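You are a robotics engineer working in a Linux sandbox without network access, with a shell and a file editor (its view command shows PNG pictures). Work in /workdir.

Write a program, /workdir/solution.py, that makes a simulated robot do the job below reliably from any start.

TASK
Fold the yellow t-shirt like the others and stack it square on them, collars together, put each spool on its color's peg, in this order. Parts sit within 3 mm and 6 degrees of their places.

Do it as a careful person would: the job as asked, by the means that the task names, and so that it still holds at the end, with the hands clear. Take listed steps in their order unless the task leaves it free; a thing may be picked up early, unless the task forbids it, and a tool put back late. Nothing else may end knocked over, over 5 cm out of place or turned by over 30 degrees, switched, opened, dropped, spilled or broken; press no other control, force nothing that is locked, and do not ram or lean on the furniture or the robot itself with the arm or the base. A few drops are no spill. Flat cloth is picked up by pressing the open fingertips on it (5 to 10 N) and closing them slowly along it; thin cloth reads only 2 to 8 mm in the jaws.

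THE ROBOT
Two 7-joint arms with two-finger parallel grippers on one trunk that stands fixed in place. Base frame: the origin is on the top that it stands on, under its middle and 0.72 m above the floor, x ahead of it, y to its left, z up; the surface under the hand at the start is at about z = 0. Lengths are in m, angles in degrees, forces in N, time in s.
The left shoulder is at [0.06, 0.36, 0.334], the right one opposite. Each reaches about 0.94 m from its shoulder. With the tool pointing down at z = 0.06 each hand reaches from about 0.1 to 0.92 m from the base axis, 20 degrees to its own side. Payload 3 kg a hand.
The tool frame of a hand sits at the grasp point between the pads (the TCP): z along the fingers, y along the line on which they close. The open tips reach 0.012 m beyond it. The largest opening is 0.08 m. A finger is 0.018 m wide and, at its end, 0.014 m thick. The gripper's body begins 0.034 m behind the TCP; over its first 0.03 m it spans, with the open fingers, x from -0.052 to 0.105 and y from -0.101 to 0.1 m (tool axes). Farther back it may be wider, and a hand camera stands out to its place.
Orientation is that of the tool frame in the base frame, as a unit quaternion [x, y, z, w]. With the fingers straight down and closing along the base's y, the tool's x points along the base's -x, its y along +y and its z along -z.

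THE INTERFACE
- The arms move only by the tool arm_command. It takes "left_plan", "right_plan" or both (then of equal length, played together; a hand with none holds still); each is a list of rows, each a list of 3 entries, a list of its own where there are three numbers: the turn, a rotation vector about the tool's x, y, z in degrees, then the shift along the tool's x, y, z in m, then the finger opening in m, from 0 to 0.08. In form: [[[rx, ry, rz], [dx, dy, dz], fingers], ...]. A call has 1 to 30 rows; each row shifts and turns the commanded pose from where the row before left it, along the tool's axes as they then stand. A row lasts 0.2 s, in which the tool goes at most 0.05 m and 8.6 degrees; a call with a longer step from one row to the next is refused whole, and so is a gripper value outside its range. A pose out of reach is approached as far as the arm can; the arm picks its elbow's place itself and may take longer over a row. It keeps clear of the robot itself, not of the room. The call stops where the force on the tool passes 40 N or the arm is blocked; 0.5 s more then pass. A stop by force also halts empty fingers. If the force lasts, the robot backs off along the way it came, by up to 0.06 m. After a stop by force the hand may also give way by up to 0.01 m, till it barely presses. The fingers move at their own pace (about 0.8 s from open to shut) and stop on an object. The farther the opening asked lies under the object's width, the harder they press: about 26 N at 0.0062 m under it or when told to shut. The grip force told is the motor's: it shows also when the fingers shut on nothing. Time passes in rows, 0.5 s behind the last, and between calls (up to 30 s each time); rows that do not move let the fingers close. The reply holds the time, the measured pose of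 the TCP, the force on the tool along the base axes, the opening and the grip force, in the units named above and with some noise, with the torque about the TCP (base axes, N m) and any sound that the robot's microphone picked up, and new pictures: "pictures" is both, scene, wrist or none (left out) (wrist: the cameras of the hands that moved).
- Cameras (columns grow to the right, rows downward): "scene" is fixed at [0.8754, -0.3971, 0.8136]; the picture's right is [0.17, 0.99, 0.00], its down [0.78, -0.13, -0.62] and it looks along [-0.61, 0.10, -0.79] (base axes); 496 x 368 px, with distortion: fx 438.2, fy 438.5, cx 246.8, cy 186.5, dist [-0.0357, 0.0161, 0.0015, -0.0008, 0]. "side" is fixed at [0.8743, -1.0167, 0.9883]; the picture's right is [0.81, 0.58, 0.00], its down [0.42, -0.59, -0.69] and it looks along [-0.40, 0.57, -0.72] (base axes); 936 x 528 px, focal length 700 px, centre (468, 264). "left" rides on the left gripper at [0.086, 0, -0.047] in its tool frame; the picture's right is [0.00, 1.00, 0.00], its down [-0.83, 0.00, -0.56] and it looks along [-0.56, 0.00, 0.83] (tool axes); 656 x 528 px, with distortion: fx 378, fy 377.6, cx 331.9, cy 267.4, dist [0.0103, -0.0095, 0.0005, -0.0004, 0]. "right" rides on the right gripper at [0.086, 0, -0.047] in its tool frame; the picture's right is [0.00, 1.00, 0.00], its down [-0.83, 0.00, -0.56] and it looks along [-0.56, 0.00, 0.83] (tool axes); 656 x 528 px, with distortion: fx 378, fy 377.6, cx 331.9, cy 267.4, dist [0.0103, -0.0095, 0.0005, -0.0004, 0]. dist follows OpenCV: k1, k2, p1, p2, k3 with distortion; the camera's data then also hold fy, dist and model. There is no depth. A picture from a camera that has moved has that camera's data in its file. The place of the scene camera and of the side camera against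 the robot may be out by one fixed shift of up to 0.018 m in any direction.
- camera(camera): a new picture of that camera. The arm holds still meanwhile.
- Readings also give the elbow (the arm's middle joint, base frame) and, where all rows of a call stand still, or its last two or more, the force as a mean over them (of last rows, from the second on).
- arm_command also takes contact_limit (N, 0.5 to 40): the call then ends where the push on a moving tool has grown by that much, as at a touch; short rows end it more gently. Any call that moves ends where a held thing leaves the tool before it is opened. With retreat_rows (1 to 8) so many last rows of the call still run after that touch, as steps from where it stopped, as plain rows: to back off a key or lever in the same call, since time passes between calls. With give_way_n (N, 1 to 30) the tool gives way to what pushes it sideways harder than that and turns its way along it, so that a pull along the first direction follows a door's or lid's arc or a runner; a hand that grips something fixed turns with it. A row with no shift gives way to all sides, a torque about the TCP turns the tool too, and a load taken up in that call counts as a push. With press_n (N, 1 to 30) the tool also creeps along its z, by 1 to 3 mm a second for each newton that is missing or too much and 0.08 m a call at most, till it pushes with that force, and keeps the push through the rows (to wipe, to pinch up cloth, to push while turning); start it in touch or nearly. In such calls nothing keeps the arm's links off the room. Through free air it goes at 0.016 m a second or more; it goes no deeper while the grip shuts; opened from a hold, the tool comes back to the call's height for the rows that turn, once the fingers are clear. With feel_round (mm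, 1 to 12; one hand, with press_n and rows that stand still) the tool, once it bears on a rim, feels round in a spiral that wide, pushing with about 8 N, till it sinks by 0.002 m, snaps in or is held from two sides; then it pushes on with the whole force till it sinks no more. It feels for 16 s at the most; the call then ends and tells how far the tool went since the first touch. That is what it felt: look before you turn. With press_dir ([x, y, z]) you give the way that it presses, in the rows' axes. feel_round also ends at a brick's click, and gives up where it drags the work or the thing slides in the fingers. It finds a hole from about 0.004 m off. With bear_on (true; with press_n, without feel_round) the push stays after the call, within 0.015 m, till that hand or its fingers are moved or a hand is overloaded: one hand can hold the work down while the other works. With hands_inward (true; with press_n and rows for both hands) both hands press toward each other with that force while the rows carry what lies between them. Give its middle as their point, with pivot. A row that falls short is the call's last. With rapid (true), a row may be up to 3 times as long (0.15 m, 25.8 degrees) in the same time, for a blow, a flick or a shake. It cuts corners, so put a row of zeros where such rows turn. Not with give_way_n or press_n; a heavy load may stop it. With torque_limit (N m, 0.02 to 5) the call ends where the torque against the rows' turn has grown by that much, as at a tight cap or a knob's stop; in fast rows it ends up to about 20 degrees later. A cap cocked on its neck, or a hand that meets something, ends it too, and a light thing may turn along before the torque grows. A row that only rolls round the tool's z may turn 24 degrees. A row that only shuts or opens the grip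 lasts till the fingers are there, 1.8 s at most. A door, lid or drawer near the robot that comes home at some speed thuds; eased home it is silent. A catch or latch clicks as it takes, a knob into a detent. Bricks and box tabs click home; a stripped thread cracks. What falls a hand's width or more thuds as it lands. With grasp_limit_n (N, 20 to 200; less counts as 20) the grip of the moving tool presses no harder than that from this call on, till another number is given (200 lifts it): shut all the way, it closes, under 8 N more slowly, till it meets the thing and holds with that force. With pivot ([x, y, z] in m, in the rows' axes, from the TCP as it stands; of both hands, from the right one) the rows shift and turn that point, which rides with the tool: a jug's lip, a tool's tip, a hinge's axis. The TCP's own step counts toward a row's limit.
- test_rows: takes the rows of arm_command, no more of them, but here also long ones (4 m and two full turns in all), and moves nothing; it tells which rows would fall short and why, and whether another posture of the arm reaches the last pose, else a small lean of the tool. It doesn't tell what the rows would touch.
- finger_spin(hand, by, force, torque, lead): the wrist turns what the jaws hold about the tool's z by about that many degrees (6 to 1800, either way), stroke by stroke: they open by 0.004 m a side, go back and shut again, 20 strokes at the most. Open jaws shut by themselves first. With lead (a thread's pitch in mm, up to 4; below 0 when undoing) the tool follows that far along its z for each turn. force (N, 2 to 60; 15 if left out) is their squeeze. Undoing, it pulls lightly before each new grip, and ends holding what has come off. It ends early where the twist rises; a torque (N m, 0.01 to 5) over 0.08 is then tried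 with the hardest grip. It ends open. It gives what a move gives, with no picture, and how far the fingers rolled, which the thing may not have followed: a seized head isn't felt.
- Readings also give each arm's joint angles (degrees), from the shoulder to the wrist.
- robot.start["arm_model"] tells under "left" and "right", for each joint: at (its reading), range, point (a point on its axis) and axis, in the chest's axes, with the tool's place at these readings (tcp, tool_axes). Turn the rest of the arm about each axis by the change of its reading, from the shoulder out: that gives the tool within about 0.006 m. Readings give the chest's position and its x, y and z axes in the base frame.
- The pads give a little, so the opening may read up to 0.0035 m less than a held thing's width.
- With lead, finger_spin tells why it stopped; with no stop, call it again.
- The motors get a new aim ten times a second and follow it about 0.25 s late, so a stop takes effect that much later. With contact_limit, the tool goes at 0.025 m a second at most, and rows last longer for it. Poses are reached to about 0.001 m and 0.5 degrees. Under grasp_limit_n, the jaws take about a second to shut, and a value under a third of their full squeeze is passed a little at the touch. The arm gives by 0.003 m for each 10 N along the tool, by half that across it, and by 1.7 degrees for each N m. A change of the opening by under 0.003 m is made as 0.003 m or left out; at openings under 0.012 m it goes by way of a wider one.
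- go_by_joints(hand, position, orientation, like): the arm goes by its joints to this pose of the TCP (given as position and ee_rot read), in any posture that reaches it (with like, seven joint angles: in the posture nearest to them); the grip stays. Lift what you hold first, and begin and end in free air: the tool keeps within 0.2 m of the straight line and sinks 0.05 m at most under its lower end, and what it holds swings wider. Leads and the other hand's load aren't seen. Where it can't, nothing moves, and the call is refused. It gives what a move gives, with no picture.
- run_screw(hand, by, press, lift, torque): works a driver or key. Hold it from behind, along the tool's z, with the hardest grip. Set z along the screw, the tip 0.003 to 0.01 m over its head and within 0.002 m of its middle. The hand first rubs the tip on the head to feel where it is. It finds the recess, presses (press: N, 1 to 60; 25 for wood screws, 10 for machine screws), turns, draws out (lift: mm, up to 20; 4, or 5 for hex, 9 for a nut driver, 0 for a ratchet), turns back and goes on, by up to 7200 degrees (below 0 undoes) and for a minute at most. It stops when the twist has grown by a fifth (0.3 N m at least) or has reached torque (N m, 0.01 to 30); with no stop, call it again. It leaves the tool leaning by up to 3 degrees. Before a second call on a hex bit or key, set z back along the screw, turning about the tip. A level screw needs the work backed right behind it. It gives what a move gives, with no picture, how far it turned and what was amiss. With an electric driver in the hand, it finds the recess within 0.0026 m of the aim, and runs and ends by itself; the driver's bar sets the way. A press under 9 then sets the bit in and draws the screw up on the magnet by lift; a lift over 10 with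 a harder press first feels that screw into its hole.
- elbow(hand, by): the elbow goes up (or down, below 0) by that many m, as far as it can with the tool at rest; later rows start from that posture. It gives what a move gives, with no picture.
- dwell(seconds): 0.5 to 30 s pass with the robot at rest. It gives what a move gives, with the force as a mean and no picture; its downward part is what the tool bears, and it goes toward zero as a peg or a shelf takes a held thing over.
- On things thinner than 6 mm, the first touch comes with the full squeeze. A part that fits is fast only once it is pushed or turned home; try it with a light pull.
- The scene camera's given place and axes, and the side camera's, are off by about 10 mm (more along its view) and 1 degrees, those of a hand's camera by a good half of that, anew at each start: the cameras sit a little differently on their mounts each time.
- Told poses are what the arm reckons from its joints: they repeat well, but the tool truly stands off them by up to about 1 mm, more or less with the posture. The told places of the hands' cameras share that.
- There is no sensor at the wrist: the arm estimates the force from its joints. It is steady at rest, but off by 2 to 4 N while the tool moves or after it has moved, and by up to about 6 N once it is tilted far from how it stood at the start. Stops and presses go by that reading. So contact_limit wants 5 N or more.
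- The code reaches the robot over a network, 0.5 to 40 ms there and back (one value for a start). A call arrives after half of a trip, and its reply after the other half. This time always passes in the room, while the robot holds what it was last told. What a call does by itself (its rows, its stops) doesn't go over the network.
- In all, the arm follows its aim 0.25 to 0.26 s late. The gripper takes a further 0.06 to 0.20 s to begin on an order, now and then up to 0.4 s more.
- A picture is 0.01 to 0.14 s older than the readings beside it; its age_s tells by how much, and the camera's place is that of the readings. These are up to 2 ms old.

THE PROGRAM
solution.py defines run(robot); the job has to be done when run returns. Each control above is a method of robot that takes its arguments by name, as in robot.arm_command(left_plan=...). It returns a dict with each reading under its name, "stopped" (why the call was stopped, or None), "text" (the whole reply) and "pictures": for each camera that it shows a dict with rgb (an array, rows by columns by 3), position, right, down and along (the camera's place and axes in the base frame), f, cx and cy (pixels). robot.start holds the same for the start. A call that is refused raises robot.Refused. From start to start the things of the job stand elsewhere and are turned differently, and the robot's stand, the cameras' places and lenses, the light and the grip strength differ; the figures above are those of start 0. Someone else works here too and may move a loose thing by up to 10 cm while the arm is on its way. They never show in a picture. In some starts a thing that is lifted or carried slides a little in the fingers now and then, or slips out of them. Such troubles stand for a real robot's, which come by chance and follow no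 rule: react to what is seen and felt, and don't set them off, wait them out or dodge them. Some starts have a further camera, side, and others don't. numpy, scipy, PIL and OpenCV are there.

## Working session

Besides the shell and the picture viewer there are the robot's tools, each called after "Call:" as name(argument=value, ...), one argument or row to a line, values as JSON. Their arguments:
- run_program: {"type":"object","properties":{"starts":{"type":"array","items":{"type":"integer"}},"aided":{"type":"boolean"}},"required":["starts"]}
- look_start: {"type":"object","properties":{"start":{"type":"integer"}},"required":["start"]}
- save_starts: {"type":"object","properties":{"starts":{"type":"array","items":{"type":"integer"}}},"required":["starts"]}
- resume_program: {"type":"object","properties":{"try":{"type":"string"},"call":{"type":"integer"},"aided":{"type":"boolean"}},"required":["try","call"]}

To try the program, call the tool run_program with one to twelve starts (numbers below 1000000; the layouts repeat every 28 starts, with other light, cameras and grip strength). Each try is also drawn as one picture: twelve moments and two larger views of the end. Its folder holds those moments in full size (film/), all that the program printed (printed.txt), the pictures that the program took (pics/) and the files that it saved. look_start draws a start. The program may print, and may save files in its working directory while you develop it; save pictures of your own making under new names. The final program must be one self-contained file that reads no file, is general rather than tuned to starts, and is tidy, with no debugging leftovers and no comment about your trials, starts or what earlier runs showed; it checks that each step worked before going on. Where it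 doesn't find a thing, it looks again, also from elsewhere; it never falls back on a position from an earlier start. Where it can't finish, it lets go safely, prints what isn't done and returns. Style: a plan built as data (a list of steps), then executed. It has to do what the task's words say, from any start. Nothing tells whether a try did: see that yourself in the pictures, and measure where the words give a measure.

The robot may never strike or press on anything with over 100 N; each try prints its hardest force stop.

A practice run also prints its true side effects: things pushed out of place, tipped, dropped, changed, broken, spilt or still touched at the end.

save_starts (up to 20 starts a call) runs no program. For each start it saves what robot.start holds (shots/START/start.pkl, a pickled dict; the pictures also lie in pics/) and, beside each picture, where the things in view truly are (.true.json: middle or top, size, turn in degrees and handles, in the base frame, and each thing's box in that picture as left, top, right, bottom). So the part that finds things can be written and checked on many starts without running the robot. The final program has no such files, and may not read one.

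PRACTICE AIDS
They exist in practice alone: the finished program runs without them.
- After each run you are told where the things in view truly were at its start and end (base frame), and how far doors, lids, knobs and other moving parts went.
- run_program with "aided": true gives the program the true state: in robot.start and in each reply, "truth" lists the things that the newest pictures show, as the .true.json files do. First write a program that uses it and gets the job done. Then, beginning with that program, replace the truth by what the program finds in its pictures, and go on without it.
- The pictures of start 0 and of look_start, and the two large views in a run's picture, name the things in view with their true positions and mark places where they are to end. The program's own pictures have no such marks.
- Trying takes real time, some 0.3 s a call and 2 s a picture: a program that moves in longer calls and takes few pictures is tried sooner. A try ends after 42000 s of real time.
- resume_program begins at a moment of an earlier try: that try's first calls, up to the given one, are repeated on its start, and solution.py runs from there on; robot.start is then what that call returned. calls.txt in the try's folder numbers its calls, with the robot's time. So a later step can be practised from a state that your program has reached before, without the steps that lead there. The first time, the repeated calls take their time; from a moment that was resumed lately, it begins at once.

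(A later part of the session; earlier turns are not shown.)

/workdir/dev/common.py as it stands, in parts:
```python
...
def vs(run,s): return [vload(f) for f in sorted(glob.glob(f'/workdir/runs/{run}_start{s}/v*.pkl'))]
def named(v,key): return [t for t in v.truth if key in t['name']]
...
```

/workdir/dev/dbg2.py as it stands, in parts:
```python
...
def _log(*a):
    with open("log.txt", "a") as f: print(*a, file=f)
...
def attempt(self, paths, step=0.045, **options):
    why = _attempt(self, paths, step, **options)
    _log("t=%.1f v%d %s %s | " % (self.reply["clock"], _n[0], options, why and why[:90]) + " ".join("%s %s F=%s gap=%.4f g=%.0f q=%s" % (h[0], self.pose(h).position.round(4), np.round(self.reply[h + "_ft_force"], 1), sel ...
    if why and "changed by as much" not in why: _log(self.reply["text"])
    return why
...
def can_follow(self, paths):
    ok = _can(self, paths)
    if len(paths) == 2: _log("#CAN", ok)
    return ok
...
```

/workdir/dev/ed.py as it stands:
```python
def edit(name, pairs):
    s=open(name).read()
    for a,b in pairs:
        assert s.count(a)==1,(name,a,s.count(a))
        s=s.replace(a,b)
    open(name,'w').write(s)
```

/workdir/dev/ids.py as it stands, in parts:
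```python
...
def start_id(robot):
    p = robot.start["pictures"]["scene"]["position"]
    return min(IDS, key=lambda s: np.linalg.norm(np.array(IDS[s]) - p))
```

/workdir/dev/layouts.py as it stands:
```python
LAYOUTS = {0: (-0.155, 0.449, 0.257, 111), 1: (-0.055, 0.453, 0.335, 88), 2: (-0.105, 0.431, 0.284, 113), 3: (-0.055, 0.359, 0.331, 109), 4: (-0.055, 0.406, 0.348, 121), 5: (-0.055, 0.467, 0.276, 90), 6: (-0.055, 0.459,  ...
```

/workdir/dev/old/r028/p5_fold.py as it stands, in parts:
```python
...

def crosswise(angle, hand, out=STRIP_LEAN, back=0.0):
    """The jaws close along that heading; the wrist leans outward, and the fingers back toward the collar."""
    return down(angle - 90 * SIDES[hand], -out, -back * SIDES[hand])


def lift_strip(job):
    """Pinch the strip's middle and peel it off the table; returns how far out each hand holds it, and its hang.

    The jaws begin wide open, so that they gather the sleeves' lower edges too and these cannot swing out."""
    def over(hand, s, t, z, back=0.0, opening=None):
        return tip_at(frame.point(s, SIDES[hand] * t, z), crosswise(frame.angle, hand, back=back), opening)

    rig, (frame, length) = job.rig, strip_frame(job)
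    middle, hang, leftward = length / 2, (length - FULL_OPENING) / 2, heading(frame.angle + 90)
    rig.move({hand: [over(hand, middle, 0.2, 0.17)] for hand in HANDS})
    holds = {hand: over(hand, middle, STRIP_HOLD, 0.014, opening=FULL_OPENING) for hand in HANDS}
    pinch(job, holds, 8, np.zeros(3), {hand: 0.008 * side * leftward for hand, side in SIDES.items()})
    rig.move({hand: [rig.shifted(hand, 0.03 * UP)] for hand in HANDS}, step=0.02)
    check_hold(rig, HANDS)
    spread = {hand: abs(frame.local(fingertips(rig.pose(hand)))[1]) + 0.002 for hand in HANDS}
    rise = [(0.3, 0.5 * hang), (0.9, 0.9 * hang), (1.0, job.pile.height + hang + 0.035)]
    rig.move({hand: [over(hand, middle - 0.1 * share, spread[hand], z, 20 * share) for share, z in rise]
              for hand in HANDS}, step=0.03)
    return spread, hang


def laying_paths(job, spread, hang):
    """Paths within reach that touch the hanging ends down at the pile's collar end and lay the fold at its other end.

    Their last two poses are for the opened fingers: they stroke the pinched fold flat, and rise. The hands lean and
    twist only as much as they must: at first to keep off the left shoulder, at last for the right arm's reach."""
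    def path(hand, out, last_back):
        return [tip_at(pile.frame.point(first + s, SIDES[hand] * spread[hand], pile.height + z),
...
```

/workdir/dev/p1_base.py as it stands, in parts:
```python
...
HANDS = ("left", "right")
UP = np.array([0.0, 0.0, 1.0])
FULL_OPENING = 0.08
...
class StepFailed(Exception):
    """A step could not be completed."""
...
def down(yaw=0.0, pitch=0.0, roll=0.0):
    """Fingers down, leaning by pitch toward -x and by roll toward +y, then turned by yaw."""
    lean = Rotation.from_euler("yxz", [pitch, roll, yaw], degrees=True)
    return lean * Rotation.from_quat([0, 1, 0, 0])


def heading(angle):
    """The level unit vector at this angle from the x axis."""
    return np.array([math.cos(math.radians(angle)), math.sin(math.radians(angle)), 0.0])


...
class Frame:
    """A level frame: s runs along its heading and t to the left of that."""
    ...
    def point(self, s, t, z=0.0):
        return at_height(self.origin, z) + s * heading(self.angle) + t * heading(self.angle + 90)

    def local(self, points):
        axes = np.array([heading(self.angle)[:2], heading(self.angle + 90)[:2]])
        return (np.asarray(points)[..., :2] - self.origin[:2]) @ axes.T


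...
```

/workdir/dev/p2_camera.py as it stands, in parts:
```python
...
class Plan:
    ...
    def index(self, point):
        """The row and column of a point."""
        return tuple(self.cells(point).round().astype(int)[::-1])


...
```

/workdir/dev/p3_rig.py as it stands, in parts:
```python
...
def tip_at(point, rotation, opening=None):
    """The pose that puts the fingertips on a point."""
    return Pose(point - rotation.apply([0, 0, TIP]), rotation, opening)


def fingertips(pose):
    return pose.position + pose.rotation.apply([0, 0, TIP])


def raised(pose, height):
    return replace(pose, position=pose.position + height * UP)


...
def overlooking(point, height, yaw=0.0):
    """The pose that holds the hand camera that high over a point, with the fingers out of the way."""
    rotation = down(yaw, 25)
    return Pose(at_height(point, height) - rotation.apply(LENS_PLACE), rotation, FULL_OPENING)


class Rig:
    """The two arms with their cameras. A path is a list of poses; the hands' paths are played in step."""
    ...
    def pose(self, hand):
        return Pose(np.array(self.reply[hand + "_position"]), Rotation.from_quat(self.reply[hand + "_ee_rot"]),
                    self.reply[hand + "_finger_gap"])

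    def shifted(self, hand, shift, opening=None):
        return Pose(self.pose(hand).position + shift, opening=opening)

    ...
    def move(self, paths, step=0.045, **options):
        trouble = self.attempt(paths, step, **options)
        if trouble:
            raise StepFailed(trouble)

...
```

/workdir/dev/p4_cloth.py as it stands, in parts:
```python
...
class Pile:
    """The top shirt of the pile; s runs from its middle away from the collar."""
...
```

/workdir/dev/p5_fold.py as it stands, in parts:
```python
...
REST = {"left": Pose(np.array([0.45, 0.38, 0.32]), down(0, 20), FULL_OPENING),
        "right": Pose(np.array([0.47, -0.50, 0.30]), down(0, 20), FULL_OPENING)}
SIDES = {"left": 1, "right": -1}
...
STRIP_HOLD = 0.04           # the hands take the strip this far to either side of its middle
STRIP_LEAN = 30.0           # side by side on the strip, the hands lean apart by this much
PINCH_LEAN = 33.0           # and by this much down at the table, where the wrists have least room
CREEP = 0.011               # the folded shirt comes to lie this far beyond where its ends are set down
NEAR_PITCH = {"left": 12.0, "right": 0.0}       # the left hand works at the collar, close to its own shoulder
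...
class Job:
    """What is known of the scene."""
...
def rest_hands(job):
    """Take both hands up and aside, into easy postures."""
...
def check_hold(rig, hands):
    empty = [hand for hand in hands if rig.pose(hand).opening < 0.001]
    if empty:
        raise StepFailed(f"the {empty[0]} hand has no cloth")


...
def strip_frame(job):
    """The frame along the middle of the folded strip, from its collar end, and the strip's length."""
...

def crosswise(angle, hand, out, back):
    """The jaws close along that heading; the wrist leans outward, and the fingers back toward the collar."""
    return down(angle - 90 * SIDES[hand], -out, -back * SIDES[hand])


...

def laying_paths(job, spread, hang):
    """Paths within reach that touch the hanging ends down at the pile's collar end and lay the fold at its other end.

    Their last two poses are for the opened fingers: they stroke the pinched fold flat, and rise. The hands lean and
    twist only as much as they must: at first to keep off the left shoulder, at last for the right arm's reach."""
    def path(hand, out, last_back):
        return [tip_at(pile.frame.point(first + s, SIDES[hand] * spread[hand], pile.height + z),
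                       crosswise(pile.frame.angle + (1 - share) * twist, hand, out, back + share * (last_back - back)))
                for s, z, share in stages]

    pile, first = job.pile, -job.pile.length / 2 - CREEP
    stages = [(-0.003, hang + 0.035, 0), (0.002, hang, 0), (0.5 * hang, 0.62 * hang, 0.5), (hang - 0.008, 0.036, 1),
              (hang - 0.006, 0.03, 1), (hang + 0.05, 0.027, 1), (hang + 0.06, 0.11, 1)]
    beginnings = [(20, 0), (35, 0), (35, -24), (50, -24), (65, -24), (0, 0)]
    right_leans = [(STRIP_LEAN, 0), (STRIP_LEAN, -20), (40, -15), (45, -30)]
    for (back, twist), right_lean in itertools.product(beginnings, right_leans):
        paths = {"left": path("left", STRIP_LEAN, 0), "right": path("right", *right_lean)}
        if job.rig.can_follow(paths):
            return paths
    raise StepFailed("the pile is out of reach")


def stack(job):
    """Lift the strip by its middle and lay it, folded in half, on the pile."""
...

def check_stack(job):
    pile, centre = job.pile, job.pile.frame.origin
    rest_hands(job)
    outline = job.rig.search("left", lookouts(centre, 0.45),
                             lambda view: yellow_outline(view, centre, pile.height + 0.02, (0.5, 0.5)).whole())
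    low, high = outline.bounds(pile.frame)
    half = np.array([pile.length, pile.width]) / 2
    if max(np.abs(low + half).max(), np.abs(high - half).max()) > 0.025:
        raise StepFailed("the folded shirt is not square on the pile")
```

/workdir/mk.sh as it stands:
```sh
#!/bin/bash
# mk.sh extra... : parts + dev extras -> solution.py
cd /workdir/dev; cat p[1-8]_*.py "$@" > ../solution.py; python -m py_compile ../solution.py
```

```bash
cd /workdir/dev; grep -h -m1 '#PILE' ../runs/019_start{12,27}/log.txt ../runs/019_start{12,27}/printed.txt 2>/dev/null | cut -c1-150; python - <<'E'
from common import *
for s in (12,27):
    for v in vs('019',s):
        if v.truth and named(v,'blue t-shirt'): b=named(v,'blue t-shirt')[0]; print(s,b['centre'],b['yaw']); break
E
python - <<'E'
from ed import edit
s=open('p5_fold.py').read()
a=s.index('def crosswise('); b=s.index('def check_stack(')
new='''def crosswise(angle, hand, out=STRIP_LEAN, back=0.0):
    """The jaws close along that heading; the wrist leans outward, and the fingers back toward the collar."""
    return down(angle - 90 * SIDES[hand], -out, -back * SIDES[hand])


def lift_strip(job):
    """Pinch the strip's middle and peel it off the table; returns how far out each hand holds it, and its hang.

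    The jaws begin wide open, so that they gather the sleeves' lower edges too and these cannot swing out."""
    def over(hand, s, t, z, back=0.0, opening=None):
        return tip_at(frame.point(s, SIDES[hand] * t, z), crosswise(frame.angle, hand, back=back), opening)

    def rise(hand, t):
        stages = [(0.3, 0.5 * hang), (0.9, 0.9 * hang), (1.0, job.pile.height + hang + 0.035)]
        return [over(hand, middle - 0.1 * share, t, z, 20 * share) for share, z in stages]

    rig, (frame, length) = job.rig, strip_frame(job)
    middle, hang, leftward = length / 2, (length - FULL_OPENING) / 2, heading(frame.angle + 90)
    holds = {hand: over(hand, middle, STRIP_HOLD, 0.014, opening=FULL_OPENING) for hand in HANDS}
    rig.move({hand: [over(hand, middle, 0.2, 0.17)] for hand in HANDS})
    rig.move({hand: [raised(hold, 0.07)] for hand, hold in holds.items()})
    if not rig.can_follow({hand: [hold] + rise(hand, STRIP_HOLD) for hand, hold in holds.items()}):
        raise StepFailed("the arms could not lift the strip from these postures")
    pinch(job, holds, 8, np.zeros(3), {hand: 0.008 * side * leftward for hand, side in SIDES.items()})
    rig.move({hand: [rig.shifted(hand, 0.03 * UP)] for hand in HANDS}, step=0.02)
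    check_hold(rig, HANDS)
    spread = {hand: abs(frame.local(fingertips(rig.pose(hand)))[1]) + 0.002 for hand in HANDS}
    rig.move({hand: rise(hand, spread[hand]) for hand in HANDS}, step=0.03)
    return spread, hang


'''
s=s[:a]+new+s[s.index('def laying_paths('):]
open('p5_fold.py','w').write(s)
edit('p5_fold.py',[("PINCH_LEAN = 33.0           # and by this much down at the table, where the wrists have least room\n",""),
("STRIP_LEAN = 30.0           # side by side on the strip, the hands lean apart by this much\n","STRIP_LEAN = 34.0           # side by side on the strip, the hands lean apart this much for the wrists to have room\n")])
E
cat > e19.py <<'E'

def run(robot):
    job = Job(Rig(robot)); rig = job.rig
    sid = start_id(robot)
    globals()["check_hold"] = lambda *a: None
    def pinch(job, holds, *a):
        rig.move({hand: [raised(hold, 0.0)] for hand, hold in holds.items()})
        rig.move({hand: [replace(raised(hold, -0.004), opening=0.013)] for hand, hold in holds.items()})
    globals()["pinch"] = pinch
    globals()["is_strip"] = lambda job: True
    def joints(hand, pose, like):
        rig.reply = robot.go_by_joints(hand=hand, position=pose.position.tolist(), orientation=pose.rotation.as_quat().tolist(), like=like)
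    keys = [k for k in LAYOUTS if len(LAYOUTS[k]) > 1]
    if sid == 11:
        job.middle = np.array([0.365, -0.055, 0]); frame = Frame(np.array([0.146, -0.007, 0]), 0.0)
        over = lambda hand, s, t, z, out, back=0: tip_at(frame.point(s, SIDES[hand] * t, z), crosswise(0, hand, out, back))
        joints("right", REST["right"], [-20,-6,3,128,-6,77,-14]); joints("left", overlooking(job.middle, 0.53), [12,12,34,87,12,100,47])
        rig.move({h: [over(h, .223, .2, .17, 30)] for h in HANDS}); rig.move({h: [over(h, .223, .04, .084, 33)] for h in HANDS})
        lift = {h: [over(h, .223, .04, .014, 33), over(h, .223, .04, .04, 33)] + [over(h, .223 - .1 * k, .042, z, 30, 20 * k) for k, z in [(.3, .092), (.9, .165), (1, .254)]] for h in HANDS}
        print("gate on the failing lift:", rig.can_follow(lift), "| real:", rig.attempt(lift, step=0.03), np.round(rig.reply["left_joint angles"]))
    for n, k in enumerate(keys[[11, 3, 22].index(sid)::3] * 2):
        yc, x, y, a = LAYOUTS[k]; history = n < 9
        job.middle = np.array([0.365, yc, 0])
        frame = Frame(np.array([0.146, yc + 0.048, 0]), 0.0)
        globals()["strip_frame"] = lambda job: (frame, 0.446)
        job.pile = Pile(Frame(np.array([x, y, 0]), a - 90), 0.218, 0.179, 0.036)
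        rest_hands(job)
        if history: joints("right", REST["right"], [-20,-6,3,128,-6,77,-14]); joints("left", overlooking(job.middle, 0.53), [12,12,34,87,12,100,47])
        else: rig.move({"left": [overlooking(job.middle, 0.53)]})
        _log("#PILE", k, x, y, a, history)
        try: stack(job)
        except Exception as e: print(k, history, "FAILED", e)
        _log("#END")
E
cd ..; ./mk.sh dbg2.py ids.py layouts.py e19.py
```

```text
12 [0.454, 0.329, 0.031] 100.0
27 [0.416, 0.326, 0.031] 100.0
```

Call:
run_program(
  starts=[11,3,22],
  aided=true,
)

```text
start 11: the program ran to its end; ended at 668 s after 363 calls; force stops 0; side effects: none; picture: runs/032_start11/film.png
truly, at the start (base frame, m): yellow t-shirt middle [0.356, -0.055, 0.002], its own corners (two of the hem, then the upper outer ends) [[0.587, 0.112, 0.002], [0.588, -0.221, 0.002], [0.241, -0.307, 0.003], [0.241, 0.197, 0.003]], the middle of its top edge [0.153, -0.055, 0.002], 100% lying open; red darning spool middle [0.533, -0.512, 0.022], turned 157.0 degrees; green darning spool middle [0.453, -0.437, 0.022], turned -174.0 degrees; white darning spool middle [0.396, -0.436, 0.022], turned -58.0 degrees; blue darning spool middle [0.542, -0.345, 0.022], turned -69.0 degrees; orange darning spool middle [0.506, -0.435, 0.022], turned 170.0 degrees; purple darning spool middle [0.348, -0.568, 0.022], turned 56.0 degrees; spool peg board middle [0.28, -0.44, 0.029], turned 90.0 degrees
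truly, at the end (base frame, m): yellow t-shirt middle [0.356, -0.055, 0.002], its own corners (two of the hem, then the upper outer ends) [[0.587, 0.112, 0.002], [0.588, -0.221, 0.002], [0.241, -0.307, 0.002], [0.241, 0.198, 0.002]], the middle of its top edge [0.153, -0.055, 0.002], 100% lying open; red darning spool middle [0.533, -0.512, 0.022], turned 157.0 degrees; green darning spool middle [0.453, -0.437, 0.022], turned -174.0 degrees; white darning spool middle [0.396, -0.436, 0.022], turned -58.0 degrees; blue darning spool middle [0.542, -0.345, 0.022], turned -69.0 degrees; orange darning spool middle [0.506, -0.435, 0.022], turned 170.0 degrees; purple darning spool middle [0.348, -0.568, 0.022], turned 56.0 degrees; folded blue t-shirt middle [0.338, 0.342, 0.031], turned 85.0 degrees; folded green t-shirt middle [0.34, 0.355, 0.01], turned 82.0 degrees
gate on the failing lift: True | real: None [ -8. -39.  49. 157.  70.  72. -87.]

start 3: the program ran to its end; ended at 671 s after 351 calls; force stops 0; side effects: none; picture: runs/032_start3/film.png
truly, at the start (base frame, m): yellow t-shirt middle [0.356, -0.055, 0.002], its own corners (two of the hem, then the upper outer ends) [[0.587, 0.112, 0.002], [0.588, -0.221, 0.002], [0.241, -0.307, 0.003], [0.241, 0.197, 0.003]], the middle of its top edge [0.153, -0.055, 0.002], 100% lying open; red darning spool middle [0.47, -0.419, 0.022], turned 114.0 degrees; green darning spool middle [0.554, -0.365, 0.022], turned 23.0 degrees; white darning spool middle [0.39, -0.553, 0.022], turned -169.0 degrees; blue darning spool middle [0.414, -0.479, 0.022], turned -99.0 degrees; orange darning spool middle [0.431, -0.349, 0.022], turned -119.0 degrees; purple darning spool middle [0.58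, -0.475, 0.022], turned 50.0 degrees; spool peg board middle [0.28, -0.44, 0.029], turned 90.0 degrees
truly, at the end (base frame, m): yellow t-shirt middle [0.356, -0.055, 0.002], its own corners (two of the hem, then the upper outer ends) [[0.587, 0.112, 0.002], [0.588, -0.221, 0.002], [0.241, -0.307, 0.002], [0.241, 0.198, 0.002]], the middle of its top edge [0.153, -0.055, 0.002], 100% lying open; red darning spool middle [0.47, -0.419, 0.022], turned 114.0 degrees; green darning spool middle [0.554, -0.365, 0.022], turned 23.0 degrees; white darning spool middle [0.39, -0.553, 0.022], turned -169.0 degrees; blue darning spool middle [0.414, -0.479, 0.022], turned -99.0 degrees; orange darning spool middle [0.431, -0.349, 0.022], turned -119.0 degrees; purple darning spool middle [0.58, -0.475, 0.022], turned 50.0 degrees; folded blue t-shirt middle [0.359, 0.331, 0.031], turned 109.0 degrees; folded green t-shirt middle [0.357, 0.337, 0.01], turned 107.0 degrees

start 22: the program ran to its end; ended at 576 s after 318 calls; force stops 0; side effects: none; picture: runs/032_start22/film.png
truly, at the start (base frame, m): yellow t-shirt middle [0.356, -0.055, 0.002], its own corners (two of the hem, then the upper outer ends) [[0.587, 0.112, 0.002], [0.587, -0.221, 0.002], [0.241, -0.307, 0.003], [0.241, 0.197, 0.003]], the middle of its top edge [0.153, -0.055, 0.002], 100% lying open; red darning spool middle [0.431, -0.301, 0.022], turned 9.0 degrees; green darning spool middle [0.442, -0.441, 0.022], turned -98.0 degrees; white darning spool middle [0.412, -0.356, 0.022], turned 70.0 degrees; blue darning spool middle [0.5, -0.467, 0.022], turned 35.0 degrees; orange darning spool middle [0.535, -0.376, 0.022], turned 108.0 degrees; purple darning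 spool middle [0.545, -0.302, 0.022], turned -79.0 degrees; spool peg board middle [0.28, -0.44, 0.029], turned 90.0 degrees
truly, at the end (base frame, m): yellow t-shirt middle [0.356, -0.055, 0.002], its own corners (two of the hem, then the upper outer ends) [[0.587, 0.112, 0.002], [0.587, -0.221, 0.002], [0.241, -0.307, 0.002], [0.241, 0.197, 0.002]], the middle of its top edge [0.153, -0.055, 0.002], 100% lying open; red darning spool middle [0.431, -0.301, 0.022], turned 9.0 degrees; green darning spool middle [0.442, -0.441, 0.022], turned -98.0 degrees; white darning spool middle [0.412, -0.356, 0.022], turned 70.0 degrees; blue darning spool middle [0.5, -0.467, 0.022], turned 35.0 degrees; orange darning spool middle [0.535, -0.376, 0.022], turned 108.0 degrees; purple darning spool middle [0.545, -0.302, 0.022], turned -79.0 degrees; folded blue t-shirt middle [0.369, 0.363, 0.031], turned 95.0 degrees; folded green t-shirt middle [0.367, 0.369, 0.01], turned 92.0 degrees
11 False FAILED a pose is out of reach
```

```bash
cd /workdir/dev; sed -i 's/12: (-0.055,)/12: (-0.055, 0.454, 0.329, 100)/; s/27: (-0.055,)/27: (-0.055, 0.416, 0.326, 100)/' layouts.py; cat > t_post.py <<'E'
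import sys,re,glob
lo=[-164,-99,-164,6,-164,-33,-209]; hi=[164,99,164,174,164,179,119]
for d in sorted(glob.glob('/workdir/runs/%s_start*'%sys.argv[1])):
    for blk in open(d+'/log.txt').read().split('#PILE')[1:]:
        blk=blk.split('#END')[0]
        head=blk.split('\n')[0]; L=[l for l in blk.split('\n') if l.startswith('t=') and '| l' in l and ' r [' in l]
        out=[]
        for i in map(int,sys.argv[2:]):
            if i<len(L): out.append(re.findall(r'q=(\S+)',L[i])[0])
        print(head,'|',' | '.join(out),'F%d'%blk.count('#CAN False'), ' '.join(x[:100] for x in re.findall(r'(\w+) hand out of reach, approached as far as the arm can: (.*)',blk) for x in [x[0]+' '+x[1]]))
E
python t_post.py 032 3 5 6 7; head -8 ../runs/032_start11/log.txt | cut -c1-260
```

```text
 0 0.449 0.257 111 True | 49,31,5,128,112,19,-146 | 46,-12,10,148,62,41,-75 | 13,-46,-15,173,33,60,-79 | 22,14,-22,148,84,36,-145 F0 
 3 0.359 0.331 109 True | 42,25,3,140,114,24,-156 | 38,-27,7,161,57,50,-80 | -39,-46,11,171,33,98,-103 | -32,6,17,160,72,34,-153 F4 
 6 0.459 0.333 88 True | 42,25,3,140,113,25,-156 | 38,-27,7,161,58,49,-80 | 8,-26,-28,154,15,78,-108 | 14,22,-24,135,59,52,-150 F0 
 9 0.364 0.338 103 True | 42,25,3,140,113,25,-156 | 38,-27,7,161,57,49,-80 | -8,-42,-22,168,16,89,-92 | 12,8,-27,156,68,41,-154 F4 
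 13 0.334 0.218 88 True | 51,31,4,128,112,19,-146 | 48,-13,8,149,62,40,-75 | 15,-48,-22,172,19,86,-83 | 28,7,-20,158,75,37,-154 F4 
 16 0.421 0.309 101 True | 42,25,3,140,114,24,-156 | 38,-26,7,160,57,50,-80 | 2,-45,-21,169,20,74,-93 | 20,14,-28,148,71,44,-150 F0 
 19 0.36 0.234 88 True | 49,31,5,128,113,18,-146 | 46,-12,10,148,62,41,-75 | -12,-52,4,173,32,88,-106 | -38,11,42,156,62,30,-147 F0 
 22 0.369 0.363 95 True | 42,25,3,140,113,24,-156 | 38,-27,7,161,58,49,-80 | -26,-42,-8,167,17,88,-115 | -12,10,-6,152,56,42,-154 F0 
 25 0.371 0.242 79 True | 50,31,5,128,113,18,-146 | 46,-13,10,148,62,41,-75 | 12,-44,-23,167,13,81,-102 | 32,13,-28,149,64,46,-154 F0 
 0 0.449 0.257 111 False | 41,32,13,127,113,15,-150 | 37,-13,18,148,64,43,-76 | 7,-45,-8,172,38,62,-82 | 17,14,-16,147,84,35,-145 F0 
 3 0.359 0.331 109 False | 47,25,-2,141,114,26,-155 | 43,-27,2,161,56,48,-78 | -36,-46,8,171,31,96,-101 | -28,6,14,160,72,34,-153 F4 
 6 0.459 0.333 88 False | 47,25,-2,141,113,26,-155 | 42,-27,3,161,56,47,-78 | 11,-27,-32,154,14,78,-107 | 17,22,-28,135,60,53,-151 F0 
 9 0.364 0.338 103 False | 47,25,-2,141,113,26,-155 | 42,-27,2,161,56,48,-79 | -11,-42,-19,168,16,90,-92 | 9,8,-23,156,69,41,-154 F4 
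 13 0.334 0.218 88 False | 40,32,15,127,112,14,-150 | 36,-13,20,148,64,43,-76 | 8,-46,-14,172,24,88,-88 | 26,7,-17,158,75,37,-154 F4 
 16 0.421 0.309 101 False | 45,25,-0,141,114,26,-155 | 41,-27,4,160,56,48,-78 | 6,-46,-25,169,18,73,-91 | 28,16,-36,147,73,45,-151 F0 
 19 0.36 0.234 88 False | 41,32,14,127,113,14,-150 | 37,-13,19,148,64,42,-77 | -11,-52,2,173,31,87,-105 | -36,11,40,155,63,31,-148 F0 
 22 0.369 0.363 95 False | 46,25,-1,141,113,26,-155 | 42,-27,3,161,55,48,-78 | -26,-42,-9,167,16,88,-115 | -12,10,-6,152,56,42,-154 F0 
 25 0.371 0.242 79 False | 41,32,14,127,113,15,-150 | 37,-13,19,148,63,43,-76 | 5,-43,-16,168,17,82,-106 | 22,12,-17,150,62,43,-153 F0 
 2 0.431 0.284 113 True | 40,28,10,134,115,19,-154 | 36,-20,15,154,62,47,-79 | -19,-51,12,173,48,77,-94 | -41,14,36,152,76,25,-144 F0 
 5 0.467 0.276 90 True | 42,25,3,140,113,24,-156 | 38,-27,7,161,58,49,-79 | 11,-29,-22,158,22,73,-102 | 17,21,-20,136,63,47,-146 F0 
 8 0.47 0.285 96 True | 41,25,4,140,113,24,-156 | 38,-27,7,160,57,50,-80 | 10,-31,-21,160,24,71,-98 | 16,20,-21,138,67,45,-145 F0 
 11 0.338 0.342 85 True | 41,24,4,141,114,24,-156 | 37,-27,8,160,57,50,-80 | 1,-37,-30,162,2,95,-102 | 22,10,-35,154,57,47,-159 F4 
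 15 0.46 0.248 101 True | 50,31,5,128,112,18,-146 | 47,-12,10,148,62,41,-75 | 16,-38,-20,166,28,64,-87 | 27,18,-25,142,76,42,-145 F0 
 18 0.399 0.258 68 True | 51,31,4,128,113,19,-146 | 48,-13,8,149,62,40,-76 | 16,-30,-27,156,9,84,-113 | 26,18,-24,140,54,51,-155 F0 
 21 0.334 0.243 113 True | 50,31,4,128,113,19,-147 | 47,-13,9,148,62,40,-75 | 3,-48,-2,174,33,89,-89 | -70,5,73,166,96,26,-157 F8 
 24 0.444 0.344 78 True | 42,25,3,140,114,25,-157 | 38,-27,7,160,57,50,-79 | 8,-22,-31,150,9,83,-117 | 13,23,-24,133,52,55,-154 F0 
 2 0.431 0.284 113 True | 39,28,11,134,113,19,-154 | 36,-20,15,155,62,47,-79 | -19,-51,11,174,47,77,-93 | -37,13,33,151,76,26,-145 F0 
 5 0.467 0.276 90 False | 159,-51,-126,152,18,-21,-91 | 89,-38,-46,164,19,32,-53 | 48,-51,-61,158,-7,70,-74 | 106,-45,-119,141,-14,25,-94 F0 
 8 0.47 0.285 96 False | 159,-50,-126,152,19,-20,-91 | 88,-38,-46,164,19,31,-52 | 45,-51,-59,161,-5,66,-71 | 104,-44,-119,144,-12,22,-92 F0 
 11 0.338 0.342 85 False | 159,-51,-125,152,22,-20,-94 | 87,-37,-44,165,21,32,-54 | -18,-32,-10,162,9,96,-112 F4 right row 13 (row 13: the arm would meet the other arm; short by 0.005 m and 0.0 degrees)
 15 0.46 0.248 101 False | 100,42,-44,132,117,43,-130 | 103,-18,-46,150,44,29,-63 | 40,-50,-48,168,5,58,-68 | 111,-37,-119,149,9,13,-101 F0 
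 18 0.399 0.258 68 False | 98,41,-43,132,117,42,-131 | 102,-18,-45,150,45,30,-64 | 46,-49,-57,157,-10,84,-92 | 110,-41,-117,144,-13,34,-108 F0 
 21 0.334 0.243 113 False | 98,41,-43,132,117,42,-131 | 102,-18,-44,150,45,30,-65 | -4,-49,5,174,37,93,-92 | -76,8,79,165,96,24,-158 F8 
 24 0.444 0.344 78 False | 160,-50,-126,152,19,-20,-91 | 88,-38,-46,165,19,32,-53 | 46,-50,-68,150,-16,85,-90 | 96,-53,-115,136,-29,43,-98 F0 
 1 0.453 0.335 88 True | 42,25,3,140,112,24,-155 | 38,-27,7,161,58,49,-80 | 7,-28,-29,155,14,79,-107 | 14,21,-25,136,58,51,-151 F0 
 4 0.406 0.348 121 True | 40,25,5,140,114,24,-156 | 37,-27,8,160,58,50,-80 | -24,-42,-1,171,37,84,-88 | -14,8,-1,155,81,33,-150 F5 
 7 0.377 0.352 82 True | 42,25,3,140,113,24,-156 | 38,-27,7,161,58,49,-80 | 0,-38,-31,161,3,86,-112 | 19,15,-32,146,55,51,-159 F0 
 10 0.357 0.335 97 True | 41,25,3,140,114,25,-156 | 38,-26,7,160,58,49,-80 | -2,-42,-28,166,10,91,-92 | 22,10,-35,155,66,44,-156 F4 
 14 0.415 0.347 90 True | 41,25,4,140,113,24,-156 | 37,-27,8,160,58,50,-80 | 2,-36,-29,161,10,81,-106 | 16,18,-29,143,60,50,-154 F0 
 17 0.364 0.351 62 True | 40,25,5,140,113,24,-156 | 36,-26,9,160,58,50,-80 | 19,-33,-45,152,-9,91,-122 | 44,25,-53,142,53,63,-170 F0 
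 20 0.385 0.323 103 True | 42,25,2,140,113,25,-156 | 39,-27,6,161,58,49,-80 | -37,-51,12,172,35,91,-112 | -35,10,23,154,64,34,-149 F0 
 23 0.357 0.238 77 True | 50,31,5,128,112,18,-145 | 47,-13,9,148,62,40,-75 | 13,-47,-25,169,11,83,-101 | 37,12,-32,151,65,46,-155 F0 
 26 0.417 0.331 68 True | 41,25,3,140,113,25,-155 | 38,-27,7,161,57,49,-80 | 10,-22,-31,149,5,86,-124 | 16,21,-23,136,47,55,-157 F0 
 1 0.453 0.335 88 False | 154,-60,-115,147,53,-25,-126 | 80,-33,-36,164,32,34,-62 | 37,-45,-59,155,-6,77,-87 | 101,-41,-119,140,-8,31,-106 F0 
 4 0.406 0.348 121 False | 156,-56,-119,150,39,-23,-112 | 82,-34,-37,164,30,34,-60 | -23,-42,-2,171,36,84,-87 | -13,8,-2,155,81,34,-150 F5 
 7 0.377 0.352 82 False | 156,-56,-118,149,44,-22,-115 | 82,-34,-38,164,30,34,-62 | 26,-56,-57,160,-14,89,-91 | 85,-44,-113,150,-22,35,-104 F0 
 10 0.357 0.335 97 False | 156,-57,-118,150,41,-23,-114 | 82,-34,-38,164,30,33,-61 | 7,-46,-38,166,5,90,-86 | 47,16,-60,154,72,51,-159 F4 
 14 0.415 0.347 90 False | 156,-57,-118,149,43,-23,-115 | 82,-34,-38,164,30,34,-61 | 28,-54,-56,161,-10,81,-84 | 91,-42,-115,147,-14,29,-102 F0 
 17 0.364 0.351 62 False | 156,-57,-118,150,40,-23,-113 | 82,-34,-37,164,30,34,-60 | 16,-31,-42,152,-7,90,-124 | 43,24,-52,142,53,62,-170 F0 
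 20 0.385 0.323 103 False | 156,-57,-118,149,42,-23,-115 | 81,-34,-38,164,30,34,-61 | -36,-51,11,172,35,90,-112 | -35,10,23,154,64,34,-148 F0 
 23 0.357 0.238 77 False | 76,33,-22,130,114,30,-138 | 78,-14,-22,149,55,35,-71 | 27,-54,-40,169,1,81,-90 | 114,-25,-115,155,25,25,-128 F0 
 26 0.417 0.331 68 False | 155,-58,-118,149,43,-24,-116 | 82,-34,-38,164,29,34,-61 | 44,-43,-64,149,-14,88,-102 | 101,-46,-116,138,-20,43,-110 F0 
t=6.7 v0 {} None | l [0.3679 0.1994 0.1798] F=[-0.2 -0.5  0.4] gap=0.0800 g=0 q=26,-20,-5,167,55,33,-116 r [ 0.3692 -0.2135  0.1798] F=[ 0.6 -0.5 -0.3] gap=0.0800 g=0 q=28,-21,-10,168,51,32,-115
t=8.3 v0 {} None | l [0.369  0.0388 0.0926] F=[ 0.  -1.6 -0.3] gap=0.0800 g=0 q=41,12,5,147,97,21,-137 r [ 0.368  -0.0527  0.0942] F=[ 0.8 -2.6  1.7] gap=0.0800 g=0 q=46,10,-1,149,97,23,-138
#CAN True
t=13.4 v0 {} None | l [0.2723 0.042  0.2635] F=[-1.2 -0.4 -1. ] gap=0.0800 g=0 q=-8,-39,49,157,70,72,-87 r [ 0.2733 -0.0562  0.2642] F=[0.3 0.  0.6] gap=0.0800 g=0 q=42,-28,2,161,49,50,-75
t=14.1 v0 {} None | l [0.2724 0.0422 0.2644] F=[-0.9 -0.8 -1. ] gap=0.0800 g=0 q=-8,-39,49,157,70,73,-87 r [ 0.2736 -0.0561  0.2639] F=[0.1 0.1 0.5] gap=0.0800 g=0 q=42,-28,2,161,49,50,-75
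t=17.1 v0 {} None | r [ 0.4703 -0.4999  0.2999] F=[ 0.7  0.  -0.2] gap=0.0800 g=0 q=26,-8,-42,128,-10,78,-10
t=20.4 v0 {} None | l [0.4501 0.3791 0.3203] F=[-0.2  0.3 -1.4] gap=0.0800 g=0 q=-6,-14,4,133,-0,81,-3
#PILE 0 0.449 0.257 111 True
```

```bash
cd /workdir; cat mk.sh; ls dev; wc -l dev/p*.py
```

```text
#!/bin/bash
# mk.sh extra... : parts + dev extras -> solution.py
cd /workdir/dev; cat p[1-8]_*.py "$@" > ../solution.py; python -m py_compile ../solution.py
col.pkl
common.py
dbg.py
dbg2.py
dry.py
dry2.py
e1.py
e10.py
e11.py
e12.py
e13.py
e14.py
e15.py
e16.py
e17.py
e18.py
e19.py
e2.py
e3.py
e4.py
e5.py
e6.py
e7.py
e8.py
e9.py
ed.py
ids.py
kin.py
layouts.py
lib0.py
mkstates.py
mounts.pkl
old
p1_base.py
p2_camera.py
p3_rig.py
p4_cloth.py
p5_fold.py
p6_parts.py
p7_spools.py
p8_run.py
piles.py
states.py
t_a.py
t_a1.py
t_a2.py
t_a3.py
t_b.py
t_b1.py
t_b2.py
t_b3.py
t_b4.py
t_c.py
t_cal.py
t_d.py
t_e.py
t_f.py
t_g.py
t_h.py
t_i.py
t_j.py
t_k.py
t_l.py
t_lay.py
t_m.py
t_n.py
t_neck.py
t_o.py
t_p.py
t_pk.py
t_pk2.py
t_post.py
t_q.py
t_r.py
t_s.py
t_side.py
t_sn.py
t_sn2.py
t_t.py
t_u.py
t_v.py
t_w.py
t_x.py
t_y.py
t_z.py
tu.pkl
tv.pkl
vis0.py
xp.py
   81 dev/p1_base.py
  146 dev/p2_camera.py
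  117 dev/p3_rig.py
  122 dev/p4_cloth.py
  322 dev/p5_fold.py
  162 dev/p6_parts.py
  341 dev/p7_spools.py
   70 dev/p8_run.py
    2 dev/piles.py
 1363 total
```

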